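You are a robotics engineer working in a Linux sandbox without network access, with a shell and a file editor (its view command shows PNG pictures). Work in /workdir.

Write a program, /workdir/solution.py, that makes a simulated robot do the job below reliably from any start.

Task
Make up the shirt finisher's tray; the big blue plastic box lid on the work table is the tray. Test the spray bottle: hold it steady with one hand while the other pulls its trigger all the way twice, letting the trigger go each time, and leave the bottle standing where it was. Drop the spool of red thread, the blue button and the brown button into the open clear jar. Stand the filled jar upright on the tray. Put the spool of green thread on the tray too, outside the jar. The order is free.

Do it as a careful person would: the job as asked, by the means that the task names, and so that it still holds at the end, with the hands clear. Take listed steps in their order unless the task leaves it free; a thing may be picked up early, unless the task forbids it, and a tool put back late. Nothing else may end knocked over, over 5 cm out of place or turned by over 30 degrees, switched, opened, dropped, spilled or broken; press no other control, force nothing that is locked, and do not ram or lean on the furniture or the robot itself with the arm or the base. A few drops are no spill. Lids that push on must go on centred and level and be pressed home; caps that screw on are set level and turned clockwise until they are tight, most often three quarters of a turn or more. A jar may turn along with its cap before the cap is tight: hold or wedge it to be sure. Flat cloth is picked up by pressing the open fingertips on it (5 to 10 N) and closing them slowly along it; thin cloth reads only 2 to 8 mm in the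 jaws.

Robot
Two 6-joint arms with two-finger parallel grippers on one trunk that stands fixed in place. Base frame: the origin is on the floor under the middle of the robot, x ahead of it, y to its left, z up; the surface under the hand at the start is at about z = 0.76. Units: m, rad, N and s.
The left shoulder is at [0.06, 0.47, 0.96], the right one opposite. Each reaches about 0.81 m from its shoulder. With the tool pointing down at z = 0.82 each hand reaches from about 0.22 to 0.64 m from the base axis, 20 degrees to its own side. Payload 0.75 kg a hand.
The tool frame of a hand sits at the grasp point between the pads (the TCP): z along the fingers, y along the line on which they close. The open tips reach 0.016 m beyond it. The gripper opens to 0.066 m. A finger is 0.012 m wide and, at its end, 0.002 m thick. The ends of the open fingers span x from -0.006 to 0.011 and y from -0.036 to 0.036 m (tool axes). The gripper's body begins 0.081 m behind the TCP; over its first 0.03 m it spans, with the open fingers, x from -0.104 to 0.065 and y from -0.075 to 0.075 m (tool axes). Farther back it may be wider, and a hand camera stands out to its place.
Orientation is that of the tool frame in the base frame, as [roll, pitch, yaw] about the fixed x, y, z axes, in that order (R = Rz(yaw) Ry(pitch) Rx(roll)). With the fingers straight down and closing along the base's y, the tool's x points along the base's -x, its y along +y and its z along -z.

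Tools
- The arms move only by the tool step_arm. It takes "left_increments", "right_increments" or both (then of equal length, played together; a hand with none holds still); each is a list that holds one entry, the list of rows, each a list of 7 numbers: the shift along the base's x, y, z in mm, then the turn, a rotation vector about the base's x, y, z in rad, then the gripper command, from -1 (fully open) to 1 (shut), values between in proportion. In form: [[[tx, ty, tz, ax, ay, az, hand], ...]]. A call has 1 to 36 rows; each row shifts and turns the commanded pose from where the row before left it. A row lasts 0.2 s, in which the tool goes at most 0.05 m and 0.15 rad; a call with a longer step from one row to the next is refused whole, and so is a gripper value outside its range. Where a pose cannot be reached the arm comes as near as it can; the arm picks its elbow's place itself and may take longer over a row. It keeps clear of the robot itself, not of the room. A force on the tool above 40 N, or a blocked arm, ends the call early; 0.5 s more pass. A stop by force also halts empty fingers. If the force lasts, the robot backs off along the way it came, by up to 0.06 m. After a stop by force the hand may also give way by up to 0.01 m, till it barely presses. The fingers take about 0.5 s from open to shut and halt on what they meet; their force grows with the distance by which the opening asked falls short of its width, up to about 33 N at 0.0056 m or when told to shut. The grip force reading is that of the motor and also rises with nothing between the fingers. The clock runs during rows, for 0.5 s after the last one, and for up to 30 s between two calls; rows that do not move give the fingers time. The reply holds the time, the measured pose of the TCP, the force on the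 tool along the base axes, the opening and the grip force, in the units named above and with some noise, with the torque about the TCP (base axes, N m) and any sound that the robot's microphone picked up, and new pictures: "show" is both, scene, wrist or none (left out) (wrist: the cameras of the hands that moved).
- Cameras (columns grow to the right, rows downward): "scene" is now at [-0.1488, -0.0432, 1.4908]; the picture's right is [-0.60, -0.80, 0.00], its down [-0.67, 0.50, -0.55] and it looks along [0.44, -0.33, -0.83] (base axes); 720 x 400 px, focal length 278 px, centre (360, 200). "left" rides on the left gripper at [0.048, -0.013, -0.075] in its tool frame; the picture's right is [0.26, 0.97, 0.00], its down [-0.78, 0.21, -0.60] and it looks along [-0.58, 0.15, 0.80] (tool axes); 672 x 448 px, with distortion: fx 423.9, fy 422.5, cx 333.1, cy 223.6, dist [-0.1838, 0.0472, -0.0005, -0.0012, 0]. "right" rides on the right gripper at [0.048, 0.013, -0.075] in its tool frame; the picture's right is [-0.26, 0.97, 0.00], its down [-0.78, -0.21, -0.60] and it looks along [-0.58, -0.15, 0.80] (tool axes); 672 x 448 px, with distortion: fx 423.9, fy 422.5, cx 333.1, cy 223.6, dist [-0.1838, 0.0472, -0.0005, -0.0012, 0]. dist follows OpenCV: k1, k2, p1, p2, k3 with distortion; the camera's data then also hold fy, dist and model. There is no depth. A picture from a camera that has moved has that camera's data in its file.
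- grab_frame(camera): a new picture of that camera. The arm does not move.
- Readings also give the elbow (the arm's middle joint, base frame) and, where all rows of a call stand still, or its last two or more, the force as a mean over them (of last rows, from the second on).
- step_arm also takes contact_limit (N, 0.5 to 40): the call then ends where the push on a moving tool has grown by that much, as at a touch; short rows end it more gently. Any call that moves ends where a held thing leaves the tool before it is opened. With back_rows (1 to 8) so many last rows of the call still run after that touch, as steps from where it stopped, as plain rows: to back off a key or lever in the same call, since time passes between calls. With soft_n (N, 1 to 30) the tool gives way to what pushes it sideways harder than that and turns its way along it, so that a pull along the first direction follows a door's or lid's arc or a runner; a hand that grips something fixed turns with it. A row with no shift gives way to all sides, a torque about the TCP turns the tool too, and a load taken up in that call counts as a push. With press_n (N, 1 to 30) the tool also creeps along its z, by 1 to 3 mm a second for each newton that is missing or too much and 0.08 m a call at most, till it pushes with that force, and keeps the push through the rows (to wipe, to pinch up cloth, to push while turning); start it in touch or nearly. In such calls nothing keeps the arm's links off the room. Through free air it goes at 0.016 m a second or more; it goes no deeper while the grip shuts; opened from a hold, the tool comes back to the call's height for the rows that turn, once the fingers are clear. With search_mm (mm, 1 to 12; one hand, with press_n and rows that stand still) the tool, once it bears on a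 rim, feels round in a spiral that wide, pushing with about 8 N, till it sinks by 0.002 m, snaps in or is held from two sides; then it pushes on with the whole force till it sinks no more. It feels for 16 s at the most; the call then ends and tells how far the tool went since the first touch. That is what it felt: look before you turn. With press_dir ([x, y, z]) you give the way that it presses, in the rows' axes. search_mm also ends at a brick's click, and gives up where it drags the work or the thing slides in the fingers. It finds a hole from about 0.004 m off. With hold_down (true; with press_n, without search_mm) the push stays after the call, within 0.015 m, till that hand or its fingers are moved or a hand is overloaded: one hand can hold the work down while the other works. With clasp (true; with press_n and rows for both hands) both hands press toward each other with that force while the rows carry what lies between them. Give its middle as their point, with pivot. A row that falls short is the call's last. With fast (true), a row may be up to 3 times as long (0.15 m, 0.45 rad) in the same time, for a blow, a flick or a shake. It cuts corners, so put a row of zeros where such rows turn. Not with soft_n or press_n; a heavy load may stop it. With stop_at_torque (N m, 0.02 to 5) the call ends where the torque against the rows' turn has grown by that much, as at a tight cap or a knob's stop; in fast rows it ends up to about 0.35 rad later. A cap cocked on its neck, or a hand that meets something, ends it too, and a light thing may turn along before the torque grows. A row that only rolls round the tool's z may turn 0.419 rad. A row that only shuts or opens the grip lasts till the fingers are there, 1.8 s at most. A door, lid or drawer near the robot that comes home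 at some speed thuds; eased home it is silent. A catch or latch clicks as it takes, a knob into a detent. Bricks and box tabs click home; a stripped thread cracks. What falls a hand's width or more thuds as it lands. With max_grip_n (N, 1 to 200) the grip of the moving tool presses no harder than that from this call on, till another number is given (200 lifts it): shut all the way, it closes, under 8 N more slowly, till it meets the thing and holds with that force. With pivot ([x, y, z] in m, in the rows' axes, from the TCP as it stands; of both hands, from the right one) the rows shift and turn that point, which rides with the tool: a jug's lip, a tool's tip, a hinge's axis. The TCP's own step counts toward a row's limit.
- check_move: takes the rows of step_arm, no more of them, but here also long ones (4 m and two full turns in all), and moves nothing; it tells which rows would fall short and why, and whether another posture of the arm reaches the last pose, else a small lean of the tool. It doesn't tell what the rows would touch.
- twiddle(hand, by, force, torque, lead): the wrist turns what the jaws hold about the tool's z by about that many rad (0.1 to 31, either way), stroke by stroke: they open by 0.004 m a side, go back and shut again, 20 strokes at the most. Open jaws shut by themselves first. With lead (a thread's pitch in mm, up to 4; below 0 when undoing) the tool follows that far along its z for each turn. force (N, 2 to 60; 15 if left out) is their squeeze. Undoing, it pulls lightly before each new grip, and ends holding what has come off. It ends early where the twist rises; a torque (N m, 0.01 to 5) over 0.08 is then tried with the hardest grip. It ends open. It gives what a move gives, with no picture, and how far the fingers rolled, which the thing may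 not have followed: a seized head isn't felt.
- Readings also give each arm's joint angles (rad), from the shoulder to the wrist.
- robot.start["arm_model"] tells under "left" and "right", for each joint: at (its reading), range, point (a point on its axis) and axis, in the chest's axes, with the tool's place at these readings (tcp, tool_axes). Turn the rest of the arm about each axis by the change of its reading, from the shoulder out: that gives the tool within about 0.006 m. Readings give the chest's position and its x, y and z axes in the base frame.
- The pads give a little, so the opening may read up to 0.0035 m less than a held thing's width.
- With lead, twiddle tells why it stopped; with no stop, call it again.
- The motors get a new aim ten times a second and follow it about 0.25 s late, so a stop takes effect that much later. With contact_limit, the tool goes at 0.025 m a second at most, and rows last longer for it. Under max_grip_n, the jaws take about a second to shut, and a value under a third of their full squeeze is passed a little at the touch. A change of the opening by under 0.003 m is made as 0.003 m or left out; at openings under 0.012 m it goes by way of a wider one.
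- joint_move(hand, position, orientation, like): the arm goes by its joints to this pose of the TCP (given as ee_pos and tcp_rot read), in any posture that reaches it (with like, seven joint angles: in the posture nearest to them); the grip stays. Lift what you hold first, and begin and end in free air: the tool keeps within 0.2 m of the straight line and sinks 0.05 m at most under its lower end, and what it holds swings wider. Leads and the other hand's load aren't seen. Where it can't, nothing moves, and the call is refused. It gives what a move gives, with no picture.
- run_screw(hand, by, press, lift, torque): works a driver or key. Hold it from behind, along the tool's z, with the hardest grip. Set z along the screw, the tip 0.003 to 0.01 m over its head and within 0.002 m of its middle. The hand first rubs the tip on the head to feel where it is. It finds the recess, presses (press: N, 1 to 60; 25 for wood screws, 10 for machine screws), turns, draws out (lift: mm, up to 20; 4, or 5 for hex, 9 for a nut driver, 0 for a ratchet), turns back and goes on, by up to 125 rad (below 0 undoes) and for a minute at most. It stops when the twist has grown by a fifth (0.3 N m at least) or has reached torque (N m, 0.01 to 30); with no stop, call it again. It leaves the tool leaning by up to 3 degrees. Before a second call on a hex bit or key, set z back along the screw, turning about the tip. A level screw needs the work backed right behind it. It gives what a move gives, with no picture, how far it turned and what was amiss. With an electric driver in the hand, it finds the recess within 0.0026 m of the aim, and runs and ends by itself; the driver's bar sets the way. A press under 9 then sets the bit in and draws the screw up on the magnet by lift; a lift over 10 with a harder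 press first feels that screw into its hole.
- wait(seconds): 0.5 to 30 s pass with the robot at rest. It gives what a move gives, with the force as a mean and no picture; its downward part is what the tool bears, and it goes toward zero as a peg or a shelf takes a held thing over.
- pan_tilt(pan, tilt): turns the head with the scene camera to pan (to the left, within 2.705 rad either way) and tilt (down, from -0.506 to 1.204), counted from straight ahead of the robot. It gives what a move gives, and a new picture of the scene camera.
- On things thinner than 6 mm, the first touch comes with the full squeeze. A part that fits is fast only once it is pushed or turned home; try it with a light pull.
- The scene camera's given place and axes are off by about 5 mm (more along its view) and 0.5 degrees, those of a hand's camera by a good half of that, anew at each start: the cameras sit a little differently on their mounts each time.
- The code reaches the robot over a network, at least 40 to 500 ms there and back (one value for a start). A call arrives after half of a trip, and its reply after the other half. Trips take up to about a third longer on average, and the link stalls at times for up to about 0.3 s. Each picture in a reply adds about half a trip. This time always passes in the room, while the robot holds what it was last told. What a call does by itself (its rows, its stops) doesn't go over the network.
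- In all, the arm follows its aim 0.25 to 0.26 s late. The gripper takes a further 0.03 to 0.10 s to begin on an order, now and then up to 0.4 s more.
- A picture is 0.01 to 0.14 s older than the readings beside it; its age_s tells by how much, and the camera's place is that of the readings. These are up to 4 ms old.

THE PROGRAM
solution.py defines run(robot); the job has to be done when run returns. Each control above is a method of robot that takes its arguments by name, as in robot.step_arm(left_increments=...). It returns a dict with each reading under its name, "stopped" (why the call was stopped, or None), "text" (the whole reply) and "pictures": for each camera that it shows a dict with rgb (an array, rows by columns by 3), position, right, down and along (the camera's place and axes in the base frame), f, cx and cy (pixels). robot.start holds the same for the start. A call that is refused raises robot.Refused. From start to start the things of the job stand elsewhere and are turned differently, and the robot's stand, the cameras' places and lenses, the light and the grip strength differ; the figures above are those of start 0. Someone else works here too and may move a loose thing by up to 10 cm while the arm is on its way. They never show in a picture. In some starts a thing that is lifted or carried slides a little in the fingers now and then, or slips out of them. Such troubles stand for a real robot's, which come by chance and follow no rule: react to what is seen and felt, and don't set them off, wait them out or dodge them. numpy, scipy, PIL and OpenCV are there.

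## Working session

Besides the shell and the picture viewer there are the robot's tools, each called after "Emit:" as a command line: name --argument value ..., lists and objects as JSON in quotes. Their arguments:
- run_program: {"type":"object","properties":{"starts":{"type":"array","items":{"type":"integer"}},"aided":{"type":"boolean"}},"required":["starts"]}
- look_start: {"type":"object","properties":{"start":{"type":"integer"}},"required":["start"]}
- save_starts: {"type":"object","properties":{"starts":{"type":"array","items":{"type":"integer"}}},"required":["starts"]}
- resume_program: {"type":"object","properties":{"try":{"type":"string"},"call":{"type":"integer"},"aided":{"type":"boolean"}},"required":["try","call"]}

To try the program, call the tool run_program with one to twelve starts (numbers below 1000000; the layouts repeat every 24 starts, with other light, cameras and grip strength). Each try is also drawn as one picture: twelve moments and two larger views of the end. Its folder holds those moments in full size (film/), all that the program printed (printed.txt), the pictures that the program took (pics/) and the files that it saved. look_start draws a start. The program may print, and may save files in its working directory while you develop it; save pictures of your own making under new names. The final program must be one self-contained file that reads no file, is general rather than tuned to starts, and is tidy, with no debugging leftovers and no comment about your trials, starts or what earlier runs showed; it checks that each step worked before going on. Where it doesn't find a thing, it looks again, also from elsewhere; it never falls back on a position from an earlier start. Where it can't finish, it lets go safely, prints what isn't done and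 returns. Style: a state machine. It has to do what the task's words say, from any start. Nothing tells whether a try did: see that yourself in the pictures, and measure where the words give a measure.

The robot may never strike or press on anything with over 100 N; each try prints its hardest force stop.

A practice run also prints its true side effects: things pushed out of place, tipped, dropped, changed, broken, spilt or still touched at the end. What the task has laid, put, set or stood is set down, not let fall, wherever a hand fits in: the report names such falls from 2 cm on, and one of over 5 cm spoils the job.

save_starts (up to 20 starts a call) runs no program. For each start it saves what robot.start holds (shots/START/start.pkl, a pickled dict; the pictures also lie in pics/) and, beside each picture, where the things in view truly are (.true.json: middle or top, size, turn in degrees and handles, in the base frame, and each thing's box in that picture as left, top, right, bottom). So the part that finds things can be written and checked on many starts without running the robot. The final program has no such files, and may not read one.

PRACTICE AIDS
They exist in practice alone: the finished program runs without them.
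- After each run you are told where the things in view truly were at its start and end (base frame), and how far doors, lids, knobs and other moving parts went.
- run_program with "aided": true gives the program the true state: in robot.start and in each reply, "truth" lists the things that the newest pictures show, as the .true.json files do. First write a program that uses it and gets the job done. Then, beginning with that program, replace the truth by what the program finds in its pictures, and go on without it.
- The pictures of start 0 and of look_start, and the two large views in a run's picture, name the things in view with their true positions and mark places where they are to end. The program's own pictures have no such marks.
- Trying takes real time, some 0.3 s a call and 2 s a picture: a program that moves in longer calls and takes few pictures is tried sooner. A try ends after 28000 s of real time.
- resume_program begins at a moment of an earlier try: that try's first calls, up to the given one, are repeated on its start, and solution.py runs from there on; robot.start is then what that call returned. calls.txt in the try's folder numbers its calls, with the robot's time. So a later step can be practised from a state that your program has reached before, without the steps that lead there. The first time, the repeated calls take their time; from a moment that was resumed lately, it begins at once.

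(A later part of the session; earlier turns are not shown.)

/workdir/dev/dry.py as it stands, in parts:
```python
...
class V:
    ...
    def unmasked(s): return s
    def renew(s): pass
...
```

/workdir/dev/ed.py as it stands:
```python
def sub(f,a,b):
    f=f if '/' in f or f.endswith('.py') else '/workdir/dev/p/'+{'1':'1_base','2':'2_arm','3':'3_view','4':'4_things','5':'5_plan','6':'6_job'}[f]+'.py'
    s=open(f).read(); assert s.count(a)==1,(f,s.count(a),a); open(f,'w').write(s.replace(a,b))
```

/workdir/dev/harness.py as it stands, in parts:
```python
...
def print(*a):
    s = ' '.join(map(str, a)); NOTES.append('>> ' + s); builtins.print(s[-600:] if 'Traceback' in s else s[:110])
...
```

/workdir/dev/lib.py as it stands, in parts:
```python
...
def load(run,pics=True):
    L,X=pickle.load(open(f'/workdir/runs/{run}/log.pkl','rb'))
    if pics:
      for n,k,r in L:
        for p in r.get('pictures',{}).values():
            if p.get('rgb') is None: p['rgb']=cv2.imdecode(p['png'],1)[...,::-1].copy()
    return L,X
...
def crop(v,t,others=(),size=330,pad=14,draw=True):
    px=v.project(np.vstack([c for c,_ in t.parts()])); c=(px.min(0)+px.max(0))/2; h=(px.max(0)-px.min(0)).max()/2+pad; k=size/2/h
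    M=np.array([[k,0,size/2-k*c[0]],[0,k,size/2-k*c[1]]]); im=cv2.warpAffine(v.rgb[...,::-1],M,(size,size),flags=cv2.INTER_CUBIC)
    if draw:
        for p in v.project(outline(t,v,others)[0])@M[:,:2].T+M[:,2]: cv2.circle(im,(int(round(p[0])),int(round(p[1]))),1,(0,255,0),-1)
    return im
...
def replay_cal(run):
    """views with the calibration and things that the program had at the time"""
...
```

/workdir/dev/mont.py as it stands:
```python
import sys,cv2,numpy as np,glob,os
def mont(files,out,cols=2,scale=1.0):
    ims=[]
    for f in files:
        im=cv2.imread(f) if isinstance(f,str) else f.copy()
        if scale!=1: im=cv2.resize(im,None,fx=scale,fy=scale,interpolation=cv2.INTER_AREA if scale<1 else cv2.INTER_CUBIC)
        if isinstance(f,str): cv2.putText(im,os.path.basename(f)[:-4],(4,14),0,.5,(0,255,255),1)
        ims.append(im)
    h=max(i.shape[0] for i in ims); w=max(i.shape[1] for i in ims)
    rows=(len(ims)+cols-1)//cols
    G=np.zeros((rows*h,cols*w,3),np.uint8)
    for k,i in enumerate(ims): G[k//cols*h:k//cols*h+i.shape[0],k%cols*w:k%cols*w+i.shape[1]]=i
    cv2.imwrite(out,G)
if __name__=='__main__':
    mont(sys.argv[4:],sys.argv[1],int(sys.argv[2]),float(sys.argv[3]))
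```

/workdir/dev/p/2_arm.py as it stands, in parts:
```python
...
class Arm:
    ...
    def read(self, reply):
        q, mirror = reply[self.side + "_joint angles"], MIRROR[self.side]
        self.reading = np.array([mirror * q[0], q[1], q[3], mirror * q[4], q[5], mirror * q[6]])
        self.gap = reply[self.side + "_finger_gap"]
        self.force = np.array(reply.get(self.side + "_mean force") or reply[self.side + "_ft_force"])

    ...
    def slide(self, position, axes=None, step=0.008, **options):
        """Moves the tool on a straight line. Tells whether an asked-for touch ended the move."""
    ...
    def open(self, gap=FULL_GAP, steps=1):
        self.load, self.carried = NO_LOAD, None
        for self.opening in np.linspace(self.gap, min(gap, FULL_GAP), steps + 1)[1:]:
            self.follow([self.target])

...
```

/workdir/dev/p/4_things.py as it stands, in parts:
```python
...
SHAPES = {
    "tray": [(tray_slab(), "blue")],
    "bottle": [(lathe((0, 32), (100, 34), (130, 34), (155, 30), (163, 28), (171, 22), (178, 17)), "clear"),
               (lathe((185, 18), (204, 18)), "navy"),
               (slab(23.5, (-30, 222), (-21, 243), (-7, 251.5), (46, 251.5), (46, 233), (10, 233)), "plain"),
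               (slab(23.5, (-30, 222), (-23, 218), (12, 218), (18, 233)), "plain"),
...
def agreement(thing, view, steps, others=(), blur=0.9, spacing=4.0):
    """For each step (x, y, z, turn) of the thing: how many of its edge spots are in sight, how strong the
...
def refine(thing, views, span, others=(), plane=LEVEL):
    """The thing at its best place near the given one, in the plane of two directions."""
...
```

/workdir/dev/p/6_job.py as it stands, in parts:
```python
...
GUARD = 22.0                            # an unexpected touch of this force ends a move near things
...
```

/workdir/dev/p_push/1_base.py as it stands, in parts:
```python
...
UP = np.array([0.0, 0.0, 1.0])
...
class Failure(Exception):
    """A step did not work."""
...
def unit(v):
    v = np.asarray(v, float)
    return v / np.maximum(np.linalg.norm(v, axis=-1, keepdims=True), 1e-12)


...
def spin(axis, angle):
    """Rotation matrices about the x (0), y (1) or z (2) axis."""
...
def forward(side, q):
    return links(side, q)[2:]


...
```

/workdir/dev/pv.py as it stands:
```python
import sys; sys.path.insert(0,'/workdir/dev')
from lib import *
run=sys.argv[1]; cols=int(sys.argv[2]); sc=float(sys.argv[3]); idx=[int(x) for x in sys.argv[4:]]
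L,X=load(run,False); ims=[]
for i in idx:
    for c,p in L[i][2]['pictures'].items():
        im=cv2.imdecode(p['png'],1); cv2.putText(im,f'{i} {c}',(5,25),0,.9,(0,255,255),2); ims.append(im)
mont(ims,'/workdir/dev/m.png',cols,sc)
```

View /workdir/dev/m.png

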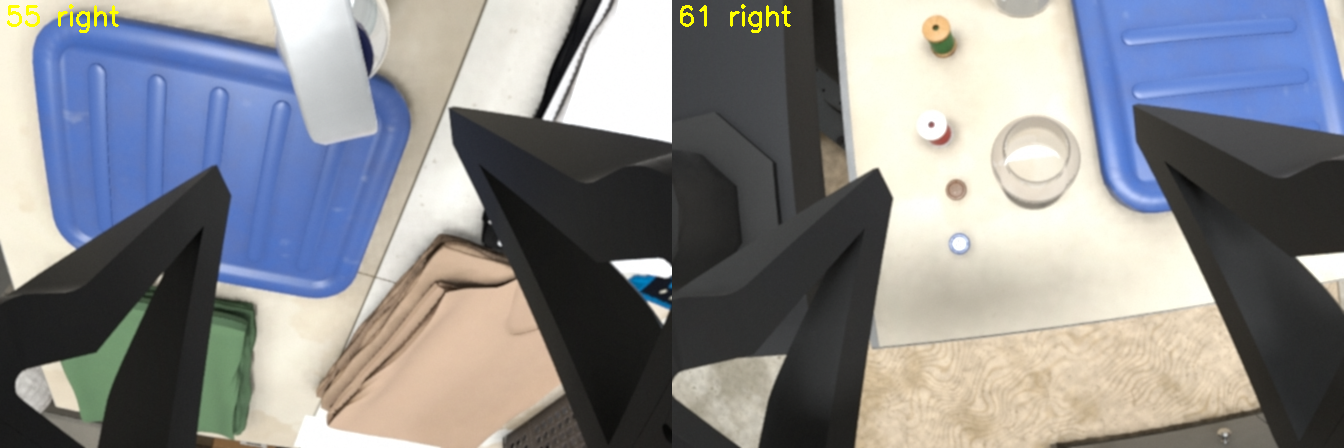

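```bash
cd /workdir/dev; python3 - <<'E'
from ed import sub
sub('6','''        """A slow straight move. On the way down it ends at a touch; sideways the joints' friction would feign one."""
        if arm.slide(position, axes, 0.005, **({"contact_limit": GUARD} if axes[2, 2] < -0.5 else {})):
            raise Failure(f"the {arm.side} hand touched something on its way")
''','''        """A slow straight move that ends at a touch on the way down. The joints' friction would feign one
        as they set off, and on a level way."""
        start = forward(arm.side, arm.target)[0]
        if axes[2, 2] > -0.5:
            arm.slide(position, axes, 0.005)
        elif arm.slide(start + 0.004 * unit(position - start)) or arm.slide(position, axes, 0.005, contact_limit=GUARD):
            raise Failure(f"the {arm.side} hand touched something on its way")
''')
E
for s in 0 2 4; do grep -E "VARIANT|open 30|>>" ../runs/014_start$s/notes.txt | cut -c1-175 | head -16; done
```

```text
0 VARIANT 0.201 0.24
84 pinch open 30.0 gap 51.1 err [-2.2  0.5  1.3] rot [-0. -0.  0.] F [-8.  8. -1.] G 32.3 | ang 20.0 b [0.409, -0.111, 0.86] -180.0 0
0 VARIANT 0.201 0.14
106 pinch open 30.0 gap 49.9 err [-0.9  0.3  0.4] rot [ 0. -0.  1.] F [-7. 12. -2.] G 32.0 | ang 20.0 b [0.411, -0.111, 0.86] -179.0 0
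0 VARIANT 0.201 0.32
129 pinch open 30.0 gap 51.5 err [-1.6 -0.7  0.8] rot [ 0. -0.  1.] F [-11.  10.  -2.] G 32.7 | ang 20.0 b [0.411, -0.111, 0.86] -178.0 0
0 VARIANT 0.196 0.14
153 pinch open 30.0 gap 49.7 err [-2.4  0.3  0.3] rot [-0. -0.  0.] F [-9. 11. -0.] G 32.1 | ang 20.0 b [0.41, -0.111, 0.86] -178.0 0
0 VARIANT 0.196 0.24
175 pinch open 30.0 gap 51.5 err [0.2 1.9 2.1] rot [-0. -0. -0.] F [-6. 12.  0.] G 33.0 | ang 16.0 b [0.407, -0.115, 0.861] -174.0 1
0 VARIANT 0.201 0.24
200 pinch open 30.0 gap 48.8 err [-0.9  2.4  1.2] rot [-0. -0. -0.] F [-6.  6.  2.] G 32.5 | ang 20.0 b [0.408, -0.115, 0.86] -170.0 1
>> Traceback (most recent call last):
>> cpu 47
0 VARIANT 0.201 0.24
81 pinch open 30.0 gap 50.0 err [-2.5  1.5 -0. ] rot [-0.  0. -0.] F [ 0.  9. -1.] G 32.6 | ang 20.0 b [0.413, -0.061, 0.861] -178.0 2
0 VARIANT 0.201 0.14
113 pinch open 30.0 gap 49.0 err [-2.2  0.5 -0.4] rot [ 0.  0. -0.] F [ 1.  7. -3.] G 29.0 | ang 19.8 b [0.417, -0.059, 0.863] -173.0 3
0 VARIANT 0.201 0.32
148 pinch open 30.0 gap 49.2 err [-0.3  2.2  0.7] rot [-0.  0.  0.] F [ 1.  7. -1.] G 33.0 | ang 20.0 b [0.415, -0.065, 0.861] -167.0 2
0 VARIANT 0.196 0.14
>> the trigger is not where it should be
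>> spray test: the trigger is not where it should be
>> Traceback (most recent call last):
>> cpu 44
0 VARIANT 0.201 0.24
81 pinch open 30.0 gap 50.9 err [-3.1  1.1  0.3] rot [ 0. -0.  0.] F [-7. 11. -4.] G 32.7 | ang 20.0 b [0.408, -0.06, 0.86] -178.0 1
0 VARIANT 0.201 0.14
105 pinch open 30.0 gap 49.8 err [-2.5  1.1  0.5] rot [ 0. -0.  0.] F [-4. 13. -2.] G 29.8 | ang 19.7 b [0.408, -0.06, 0.86] -176.0 0
0 VARIANT 0.201 0.32
131 pinch open 30.0 gap 51.7 err [-3.3 -1.  -0.8] rot [-0. -1. -0.] F [-4.  2. -2.] G 32.8 | ang 20.0 b [0.41, -0.06, 0.86] -173.0 0
0 VARIANT 0.196 0.14
154 pinch open 30.0 gap 48.6 err [-1.7  1.8 -0.2] rot [ 0. -0.  0.] F [-5. 15. -3.] G 28.0 | ang 19.9 b [0.41, -0.061, 0.86] -172.0 0
0 VARIANT 0.196 0.24
>> the trigger is not where it should be
>> spray test: the trigger is not where it should be
>> spray test: a move of the right arm was refused: -1.0020202020202023 is not a number from -1 to 1
>> spray test: a move of the right arm was refused: -1.0020202020202023 is not a number from -1 to 1
>> spray test: a move of the right arm was refused: -1.0020202020202023 is not a number from -1 to 1
>> spray test: a move of the right arm was refused: -1.0020202020202023 is not a number from -1 to 1
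>> spray test: a move of the right arm was refused: -1.0020202020202023 is not a number from -1 to 1
```

```bash
cd /workdir/dev; python3 pv.py 014_start0 3 0.75 77 85 107 130 176 201; python3 - <<'E'
from lib import *
L,X=load('014_start0',False)
print([(i,n) for i,(n,k,r) in enumerate(L) if n=='grab_frame' and i>60])
E
```

```text
[(62, 'grab_frame'), (71, 'grab_frame'), (74, 'grab_frame'), (76, 'grab_frame'), (85, 'grab_frame'), (92, 'grab_frame'), (96, 'grab_frame'), (98, 'grab_frame'), (107, 'grab_frame'), (114, 'grab_frame'), (119, 'grab_frame'), (121, 'grab_frame'), (130, 'grab_frame'), (138, 'grab_frame'), (143, 'grab_frame'), (145, 'grab_frame'), (154, 'grab_frame'), (161, 'grab_frame'), (165, 'grab_frame'), (167, 'grab_frame'), (176, 'grab_frame'), (184, 'grab_frame'), (189, 'grab_frame'), (192, 'grab_frame'), (201, 'grab_frame'), (222, 'grab_frame'), (225, 'grab_frame')]
```

```bash
cd /workdir/dev; python3 pv.py 014_start0 3 0.9 71 74 76 85 176 201
```

```text
(no output)
```

View /workdir/dev/m.png

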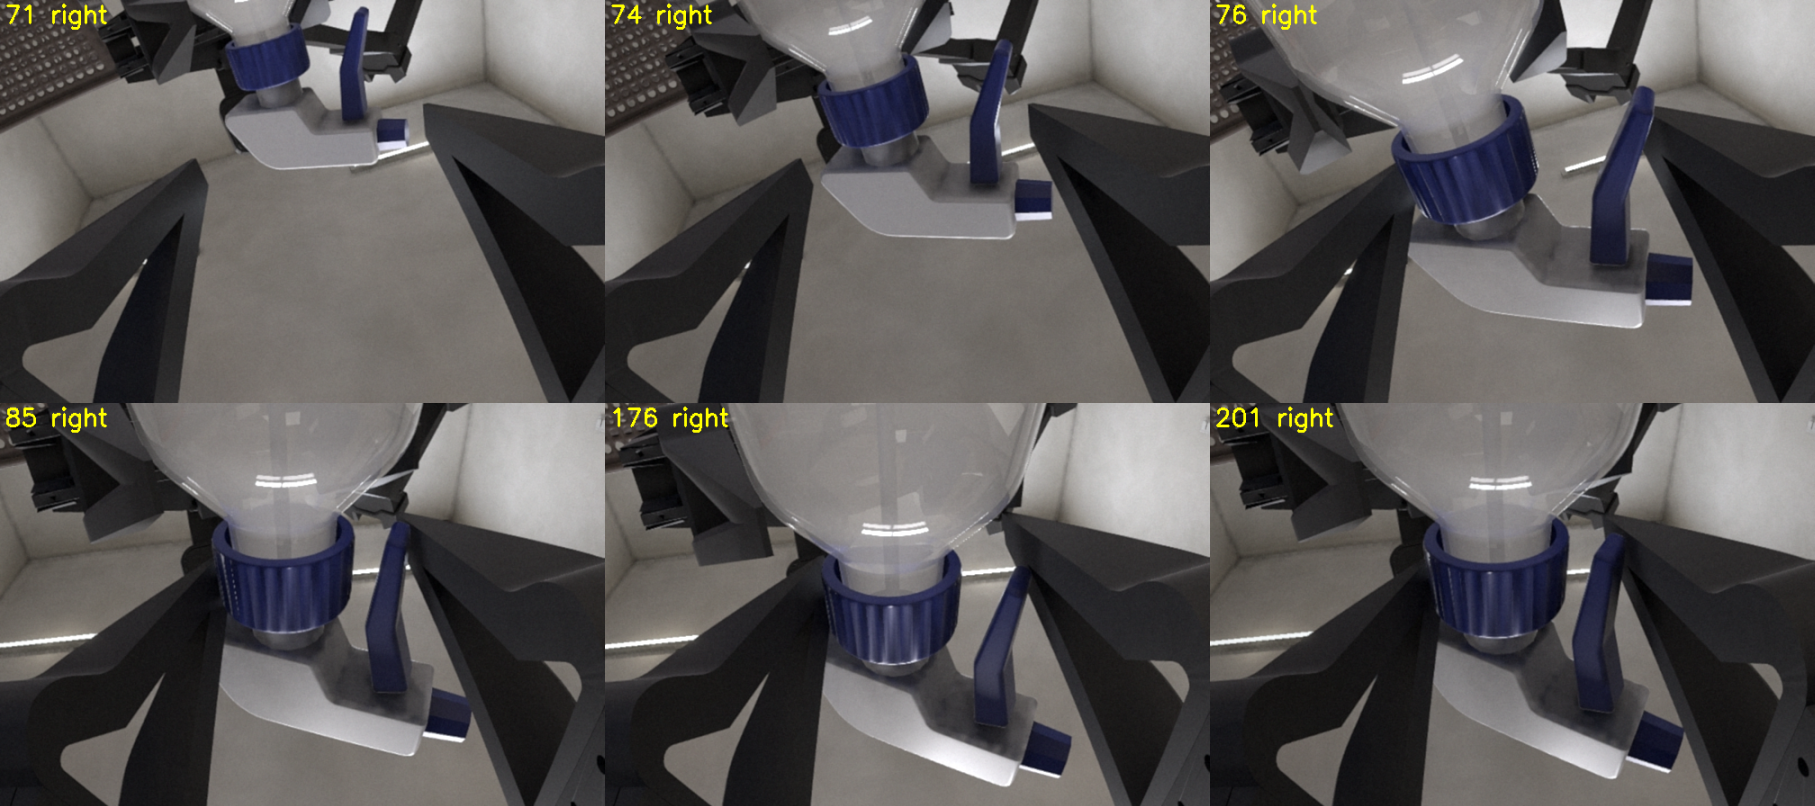

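```bash
cd /workdir/dev; python3 - <<'E'
from lib import *
L,X=load('014_start0',False)
for i in (71,76,85,176):
    for t in L[i][2].get('truth',[]):
        if t['name'].startswith('spray'): print(i,{k:v for k,v in t.items() if k not in('box',)})
E
for r in 013_start0 013_start2 013_start4; do grep -E "open 30" ../runs/$r/notes.txt | cut -c1-175 | head -8; done
```

```text
71 {'name': 'spray bottle', 'centre': [0.41, -0.11, 0.86], 'size': [0.07, 0.068, 0.2], 'yaw': -180.0, 'tilt': 0, 'foot_top_z': [0.76, 0.96]}
71 {'name': 'spray trigger', 'centre': [0.375, -0.129, 0.967], 'handles': [[0.372, -0.131, 0.955]], 'moves': 'turns', 'axis': [0.47, -0.88, 0.0], 'pivot': [0.38, -0.127, 0.993], 'now': -0.0, 'shut_open': [0.0, 20.0]}
71 {'name': 'spray head', 'centre': [0.399, -0.115, 0.892], 'size': [0.088, 0.059, 0.238], 'yaw': -180.0, 'tilt': 0, 'foot_top_z': [0.773, 1.011]}
76 {'name': 'spray bottle', 'centre': [0.411, -0.11, 0.86], 'size': [0.07, 0.068, 0.2], 'yaw': -180.0, 'tilt': 0, 'foot_top_z': [0.76, 0.96]}
76 {'name': 'spray trigger', 'centre': [0.376, -0.129, 0.967], 'handles': [[0.373, -0.131, 0.956]], 'moves': 'turns', 'axis': [0.47, -0.88, 0.0], 'pivot': [0.381, -0.126, 0.994], 'now': -0.0, 'shut_open': [0.0, 20.0]}
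76 {'name': 'spray head', 'centre': [0.4, -0.114, 0.892], 'size': [0.088, 0.059, 0.238], 'yaw': -180.0, 'tilt': 0, 'foot_top_z': [0.773, 1.011]}
85 {'name': 'spray bottle', 'centre': [0.409, -0.111, 0.86], 'size': [0.07, 0.068, 0.2], 'yaw': -180.0, 'tilt': 0, 'foot_top_z': [0.76, 0.96]}
85 {'name': 'spray trigger', 'centre': [0.383, -0.126, 0.967], 'handles': [[0.383, -0.126, 0.955]], 'moves': 'turns', 'axis': [0.48, -0.88, 0.0], 'pivot': [0.379, -0.128, 0.993], 'now': 20.0, 'shut_open': [0.0, 20.0]}
85 {'name': 'spray head', 'centre': [0.398, -0.116, 0.892], 'size': [0.088, 0.059, 0.238], 'yaw': -180.0, 'tilt': 0, 'foot_top_z': [0.773, 1.011]}
176 {'name': 'spray bottle', 'centre': [0.407, -0.115, 0.861], 'size': [0.07, 0.068, 0.2], 'yaw': -174.0, 'tilt': 1, 'foot_top_z': [0.76, 0.962]}
176 {'name': 'spray trigger', 'centre': [0.381, -0.132, 0.967], 'handles': [[0.381, -0.132, 0.955]], 'moves': 'turns', 'axis': [0.56, -0.83, 0.01], 'pivot': [0.379, -0.132, 0.994], 'now': 16.0, 'shut_open': [0.0, 20.0]}
176 {'name': 'spray head', 'centre': [0.396, -0.12, 0.893], 'size': [0.088, 0.059, 0.238], 'yaw': -174.0, 'tilt': 1, 'foot_top_z': [0.773, 1.013]}
266 pinch open 30.0 gap 51.0 err(tool) [-1.   1.8  1.5] F [-2. 16. -6.] G 30.8 hF [-11.   8.   4.] hgap 56.2 | ang 19.3 b [0.383, -0.03, 0.86] -176.0 1
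129 pinch open 30.0 gap 52.4 err(tool) [-0.9 -0.8  0.8] F [-1. 18. -6.] G 28.2 hF [-13.  13.   4.] hgap 57.8 | ang 15.1 b [0.411, -0.061, 0.86] -179.0 1
195 pinch open 30.0 gap 52.4 err(tool) [0.5 1.  0.3] F [-0. 17. -4.] G 27.8 hF [-5.  5.  4.] hgap 56.2 | ang 15.3 b [0.41, -0.062, 0.86] -177.0 1
247 pinch open 30.0 gap 52.1 err(tool) [-0.3  0.9  1.6] F [-3. 18. -3.] G 27.8 hF [-10.  10.   4.] hgap 56.6 | ang 16.4 b [0.409, -0.061, 0.86] -175.0 1
347 pinch open 30.0 gap 35.0 err(tool) [7.8 8.1 3.5] F [ -4.   3. -12.] G 26.0 hF [-8.  9.  4.] hgap 55.5 | ang -0.0 b [0.402, -0.041, 0.861] 152.0 2
```

```bash
cd /workdir/dev; cat > t31.py <<'E'
import sys; sys.path.insert(0,'/workdir/dev')
from lib import *
from scipy.optimize import minimize
PIVOT=np.array([0.0345,0,0.233])
class Sprayer(Thing):
    def __init__(s,place,yaw,pull=0.,nod=0.):
        super().__init__("sprayer",place,yaw); s.pull,s.nod=pull,nod
    def moved(s,shift=(0,0,0),turn=0.): return Sprayer(s.place+shift,s.yaw+turn,s.pull,s.nod)
    def parts(s):
        P=SHAPES["sprayer"]; P=P[:-2]+[(PIVOT+(c-PIVOT)@spin(1,s.pull).T,k) for c,k in P[-2:]]
        mid=np.array([0.01,0,0.21])
        return [(s.place+(mid+(c-mid)@spin(1,s.nod).T)@spin(2,s.yaw).T,k) for c,k in P]
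def fit(s0,view,axes,pulls=(0.2,0.35)):
    out=[]
    for pull in pulls:
        s=refine(Sprayer(s0.place,s0.yaw,pull),[view],0.008,plane=np.array([UP,unit(axes[:,1]*[1,1,0])]))
        def make(x): return Sprayer(s.place+0.002*x[:3],s.yaw+0.06*x[3],pull+0.04*x[4],0.02*x[5])
        x=np.zeros(6)
        for blur in (3.0,1.5):
            def mis(x):
                seen,e,due,c,_=agreement(make(x),view,np.zeros((1,4)),blur=blur,spacing=6)[:,0]
                return -e/(seen+10)-c/(due+5)+0.002*(x[[0,1,2,3,5]]**2).sum()
            r=minimize(mis,x,method='Nelder-Mead',options=dict(initial_simplex=np.vstack([x,x+np.eye(6)*blur/3]),maxfev=300)); x=r.x
        out.append((r.fun,make(x)))
    return sorted(out,key=lambda o:o[0])
ims=[]
for run in sys.argv[1:]:
    P,V,L,X,things_at=replay_cal(run)
    for i,v in V.items():
        T={t['name']:t for t in L[i][2].get('truth',[])}
        if v.arm.side=='right' and v.gap<0.058 and 'spray trigger' in T:
            b=things_at(i)['bottle']; v=v.unmasked() if os.environ.get('UN') else v
            if not os.environ.get('UN'): v.other_arm=None; v.renew()
            axes=forward('right',v.reading+v.arm.errors[:6])[1]; t=time.time()
            o=fit(b,v,axes); s=o[0][1]
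            print(run,i,'true',T['spray trigger']['now'],T['spray bottle']['yaw']%360+28,'| est %.1f yaw %.0f nod %.1f sc %.2f | other %.1f %.2f'%(np.degrees(s.pull),np.degrees(s.yaw)%360,np.degrees(s.nod),-o[0][0],np.degrees(o[1][1].pull),-o[1][0]),'%.1fs'%(time.time()-t),flush=True)
            ims.append(crop(v,s,size=420))
mont(ims[:20],'m.png',5,0.9)
E
python3 t31.py 014_start0 014_start2 014_start4 013_start0 013_start2 013_start4
```

```text
014_start0 85 true 20.0 208.0 | est 21.3 yaw 207 nod -0.2 sc 1.80 | other 10.9 1.58 1.4s
014_start0 107 true 20.0 209.0 | est 21.5 yaw 207 nod -1.1 sc 1.71 | other 12.5 1.45 1.4s
014_start0 130 true 20.0 210.0 | est 11.0 yaw 206 nod -0.7 sc 1.54 | other 19.5 1.47 1.3s
014_start0 154 true 20.0 210.0 | est 21.5 yaw 208 nod -0.7 sc 1.75 | other 14.5 1.52 1.3s
014_start0 176 true 16.0 214.0 | est 17.0 yaw 211 nod -1.4 sc 1.79 | other 16.8 1.70 1.4s
014_start0 201 true 20.0 218.0 | est 20.9 yaw 216 nod 0.6 sc 1.60 | other 9.1 1.60 1.4s
014_start2 82 true 20.0 210.0 | est 21.0 yaw 209 nod 1.7 sc 1.47 | other 21.9 1.46 1.4s
014_start2 114 true 19.8 215.0 | est 21.5 yaw 214 nod 0.7 sc 1.64 | other 8.6 1.46 1.3s
014_start2 149 true 20.0 221.0 | est 21.2 yaw 218 nod -0.7 sc 1.23 | other 14.7 1.02 1.1s
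014_start4 82 true 20.0 210.0 | est 21.5 yaw 209 nod 0.4 sc 1.52 | other 9.8 1.32 1.1s
014_start4 106 true 19.7 212.0 | est 19.8 yaw 213 nod -0.1 sc 1.60 | other 11.7 1.47 1.2s
014_start4 132 true 20.0 215.0 | est 22.3 yaw 213 nod -0.5 sc 1.55 | other 12.2 1.26 1.3s
014_start4 155 true 19.9 216.0 | est 20.5 yaw 216 nod -0.6 sc 1.48 | other 12.9 1.39 1.3s
013_start2 267 true 19.3 212.0 | est 19.4 yaw 212 nod -1.2 sc 1.48 | other 11.2 1.33 1.2s
013_start4 130 true 15.1 209.0 | est 14.6 yaw 209 nod -0.9 sc 1.98 | other 14.1 1.96 1.3s
013_start4 196 true 15.3 211.0 | est 14.3 yaw 212 nod -0.4 sc 1.87 | other 15.0 1.82 1.4s
013_start4 248 true 16.4 213.0 | est 21.3 yaw 211 nod -0.9 sc 1.32 | other 9.3 1.30 1.3s
013_start4 348 true -0.0 180.0 | est 20.2 yaw 192 nod 0.7 sc 0.91 | other 12.4 0.90 1.4s
```

View /workdir/dev/m.png

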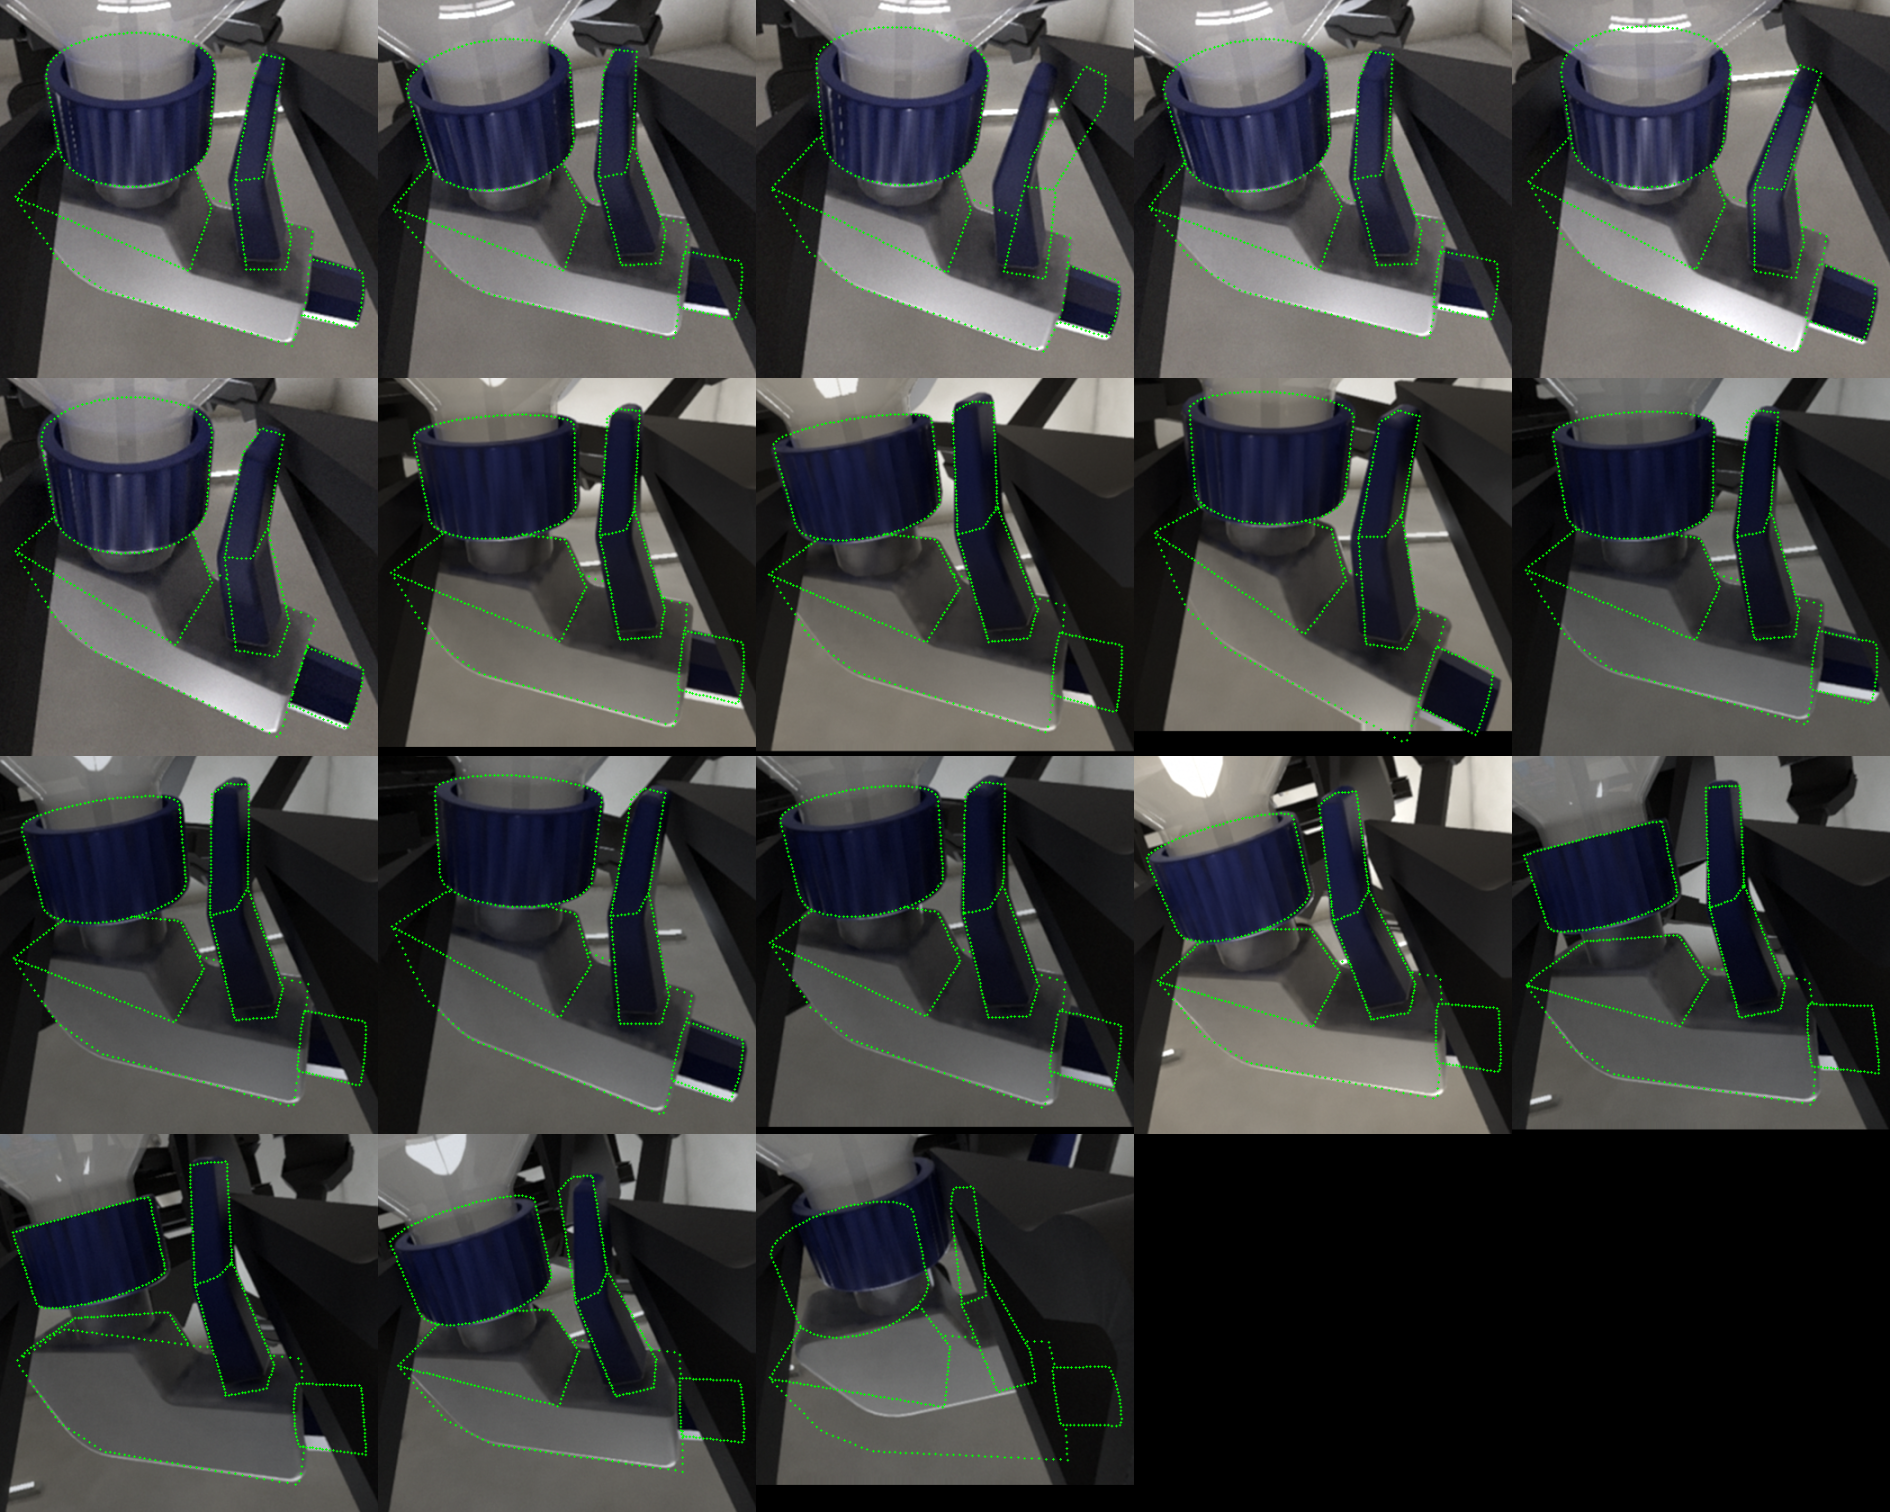

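```bash
cd /workdir/dev; python3 - <<'E'
s=open('t31.py').read()
a=s.index('def fit(');b=s.index('ims=[]')
s=s[:a]+'''def fit(s0,view,axes):
    s=refine(Sprayer(s0.place,s0.yaw,0.32),[view],0.008,plane=np.array([UP,unit(axes[:,1]*[1,1,0])]))
    def make(x): return Sprayer(s.place+0.002*x[:3],s.yaw+0.06*x[3],0.32+0.04*x[4],0.02*x[5]*NOD)
    def mis(x,blur):
        seen,e,due,c,_=agreement(make(x),view,np.zeros((1,4)),blur=blur,spacing=6)[:,0]
        return -e/(seen+10)-c/(due+5)+0.002*(x[[0,1,2,3,5]]**2).sum()
    x=np.zeros(6)
    for blur in (4.0,2.5,1.5):
        x=min((x*[1,1,1,1,0,1]+[0,0,0,0,p,0] for p in np.arange(-5,2.1,0.25)),key=lambda x:mis(x,blur))
        r=minimize(mis,x,args=(blur,),method='Nelder-Mead',options=dict(initial_simplex=np.vstack([x,x+np.eye(6)*blur/3]),maxfev=250)); x=r.x
    return [(r.fun,make(x))]*2
NOD=float(os.environ.get('NOD',1))
'''+s[b:]
s=s.replace("'| est","'| est").replace("| other %.1f %.2f'","'").replace(",np.degrees(o[1][1].pull),-o[1][0])",")")
open('t31.py','w').write(s)
E
R="014_start0 014_start2 014_start4 013_start2 013_start4"; (UN=1 python3 t31.py $R > /tmp/a.txt & python3 t31.py $R > /tmp/b.txt; wait); UN=1 NOD=0 python3 t31.py $R > /tmp/c.txt; paste <(cut -d' ' -f1-14 /tmp/a.txt) <(cut -d' ' -f8-14 /tmp/b.txt) <(cut -d' ' -f8-14 /tmp/c.txt)
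```

```text
014_start0 85 true 20.0 208.0 | est 21.5 yaw 206 nod -0.2 sc 1.74	21.3 yaw 206 nod -0.4 sc 1.84	21.2 yaw 207 nod 0.0 sc 1.72
014_start0 107 true 20.0 209.0 | est 21.2 yaw 208 nod -0.4 sc 1.44	21.4 yaw 208 nod -0.9 sc 1.71	21.1 yaw 208 nod -0.0 sc 1.43
014_start0 130 true 20.0 210.0 | est 21.2 yaw 208 nod -0.2 sc 1.67	21.4 yaw 207 nod -0.6 sc 1.85	21.1 yaw 208 nod 0.0 sc 1.67
014_start0 154 true 20.0 210.0 | est 21.3 yaw 208 nod -0.8 sc 1.54	21.5 yaw 208 nod -1.0 sc 1.73	21.1 yaw 209 nod 0.0 sc 1.55
014_start0 176 true 16.0 214.0 | est 16.2 yaw 213 nod 0.7 sc 1.66	16.8 yaw 211 nod -0.5 sc 1.75	16.7 yaw 213 nod 0.0 sc 1.66
014_start0 201 true 20.0 218.0 | est 20.8 yaw 216 nod 1.1 sc 1.51	21.6 yaw 214 nod -1.4 sc 1.72	21.7 yaw 215 nod 0.0 sc 1.49
014_start2 82 true 20.0 210.0 | est 21.1 yaw 209 nod 0.0 sc 1.24	21.4 yaw 211 nod 1.1 sc 1.49	21.5 yaw 209 nod 0.0 sc 1.26
014_start2 114 true 19.8 215.0 | est 21.0 yaw 215 nod 1.6 sc 1.32	21.3 yaw 214 nod 0.9 sc 1.64	22.3 yaw 213 nod 0.0 sc 1.24
014_start2 149 true 20.0 221.0 | est 21.3 yaw 219 nod 0.5 sc 1.29	20.5 yaw 218 nod 0.5 sc 1.25	21.4 yaw 219 nod 0.0 sc 1.18
014_start4 82 true 20.0 210.0 | est 21.2 yaw 210 nod 0.8 sc 1.31	21.5 yaw 209 nod 0.4 sc 1.52	21.3 yaw 209 nod 0.0 sc 1.31
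014_start4 106 true 19.7 212.0 | est 19.7 yaw 213 nod 0.1 sc 1.29	20.2 yaw 213 nod -0.4 sc 1.58	20.3 yaw 210 nod 0.0 sc 1.25
014_start4 132 true 20.0 215.0 | est 22.5 yaw 213 nod 0.3 sc 1.36	22.7 yaw 215 nod 0.7 sc 1.59	22.9 yaw 214 nod -0.0 sc 1.45
014_start4 155 true 19.9 216.0 | est 20.3 yaw 214 nod 0.7 sc 1.22	20.2 yaw 216 nod -0.1 sc 1.51	20.6 yaw 214 nod 0.0 sc 1.17
013_start2 267 true 19.3 212.0 | est 20.2 yaw 212 nod -1.5 sc 1.30	18.8 yaw 213 nod -0.5 sc 1.46	18.9 yaw 211 nod 0.0 sc 1.18
013_start4 130 true 15.1 209.0 | est 14.2 yaw 211 nod -0.2 sc 1.47	14.6 yaw 209 nod -0.9 sc 1.98	14.0 yaw 211 nod 0.0 sc 1.46
013_start4 196 true 15.3 211.0 | est 17.9 yaw 208 nod -1.4 sc 1.28	14.1 yaw 212 nod -0.3 sc 1.87	14.3 yaw 212 nod -0.0 sc 1.41
013_start4 248 true 16.4 213.0 | est 20.2 yaw 211 nod -0.8 sc 1.27	17.2 yaw 211 nod -1.7 sc 1.43	19.6 yaw 211 nod 0.0 sc 1.25
013_start4 348 true -0.0 180.0 | est 21.2 yaw 194 nod 1.2 sc 0.49	19.6 yaw 192 nod 1.5 sc 0.93	21.3 yaw 188 nod -0.0 sc 0.51
```

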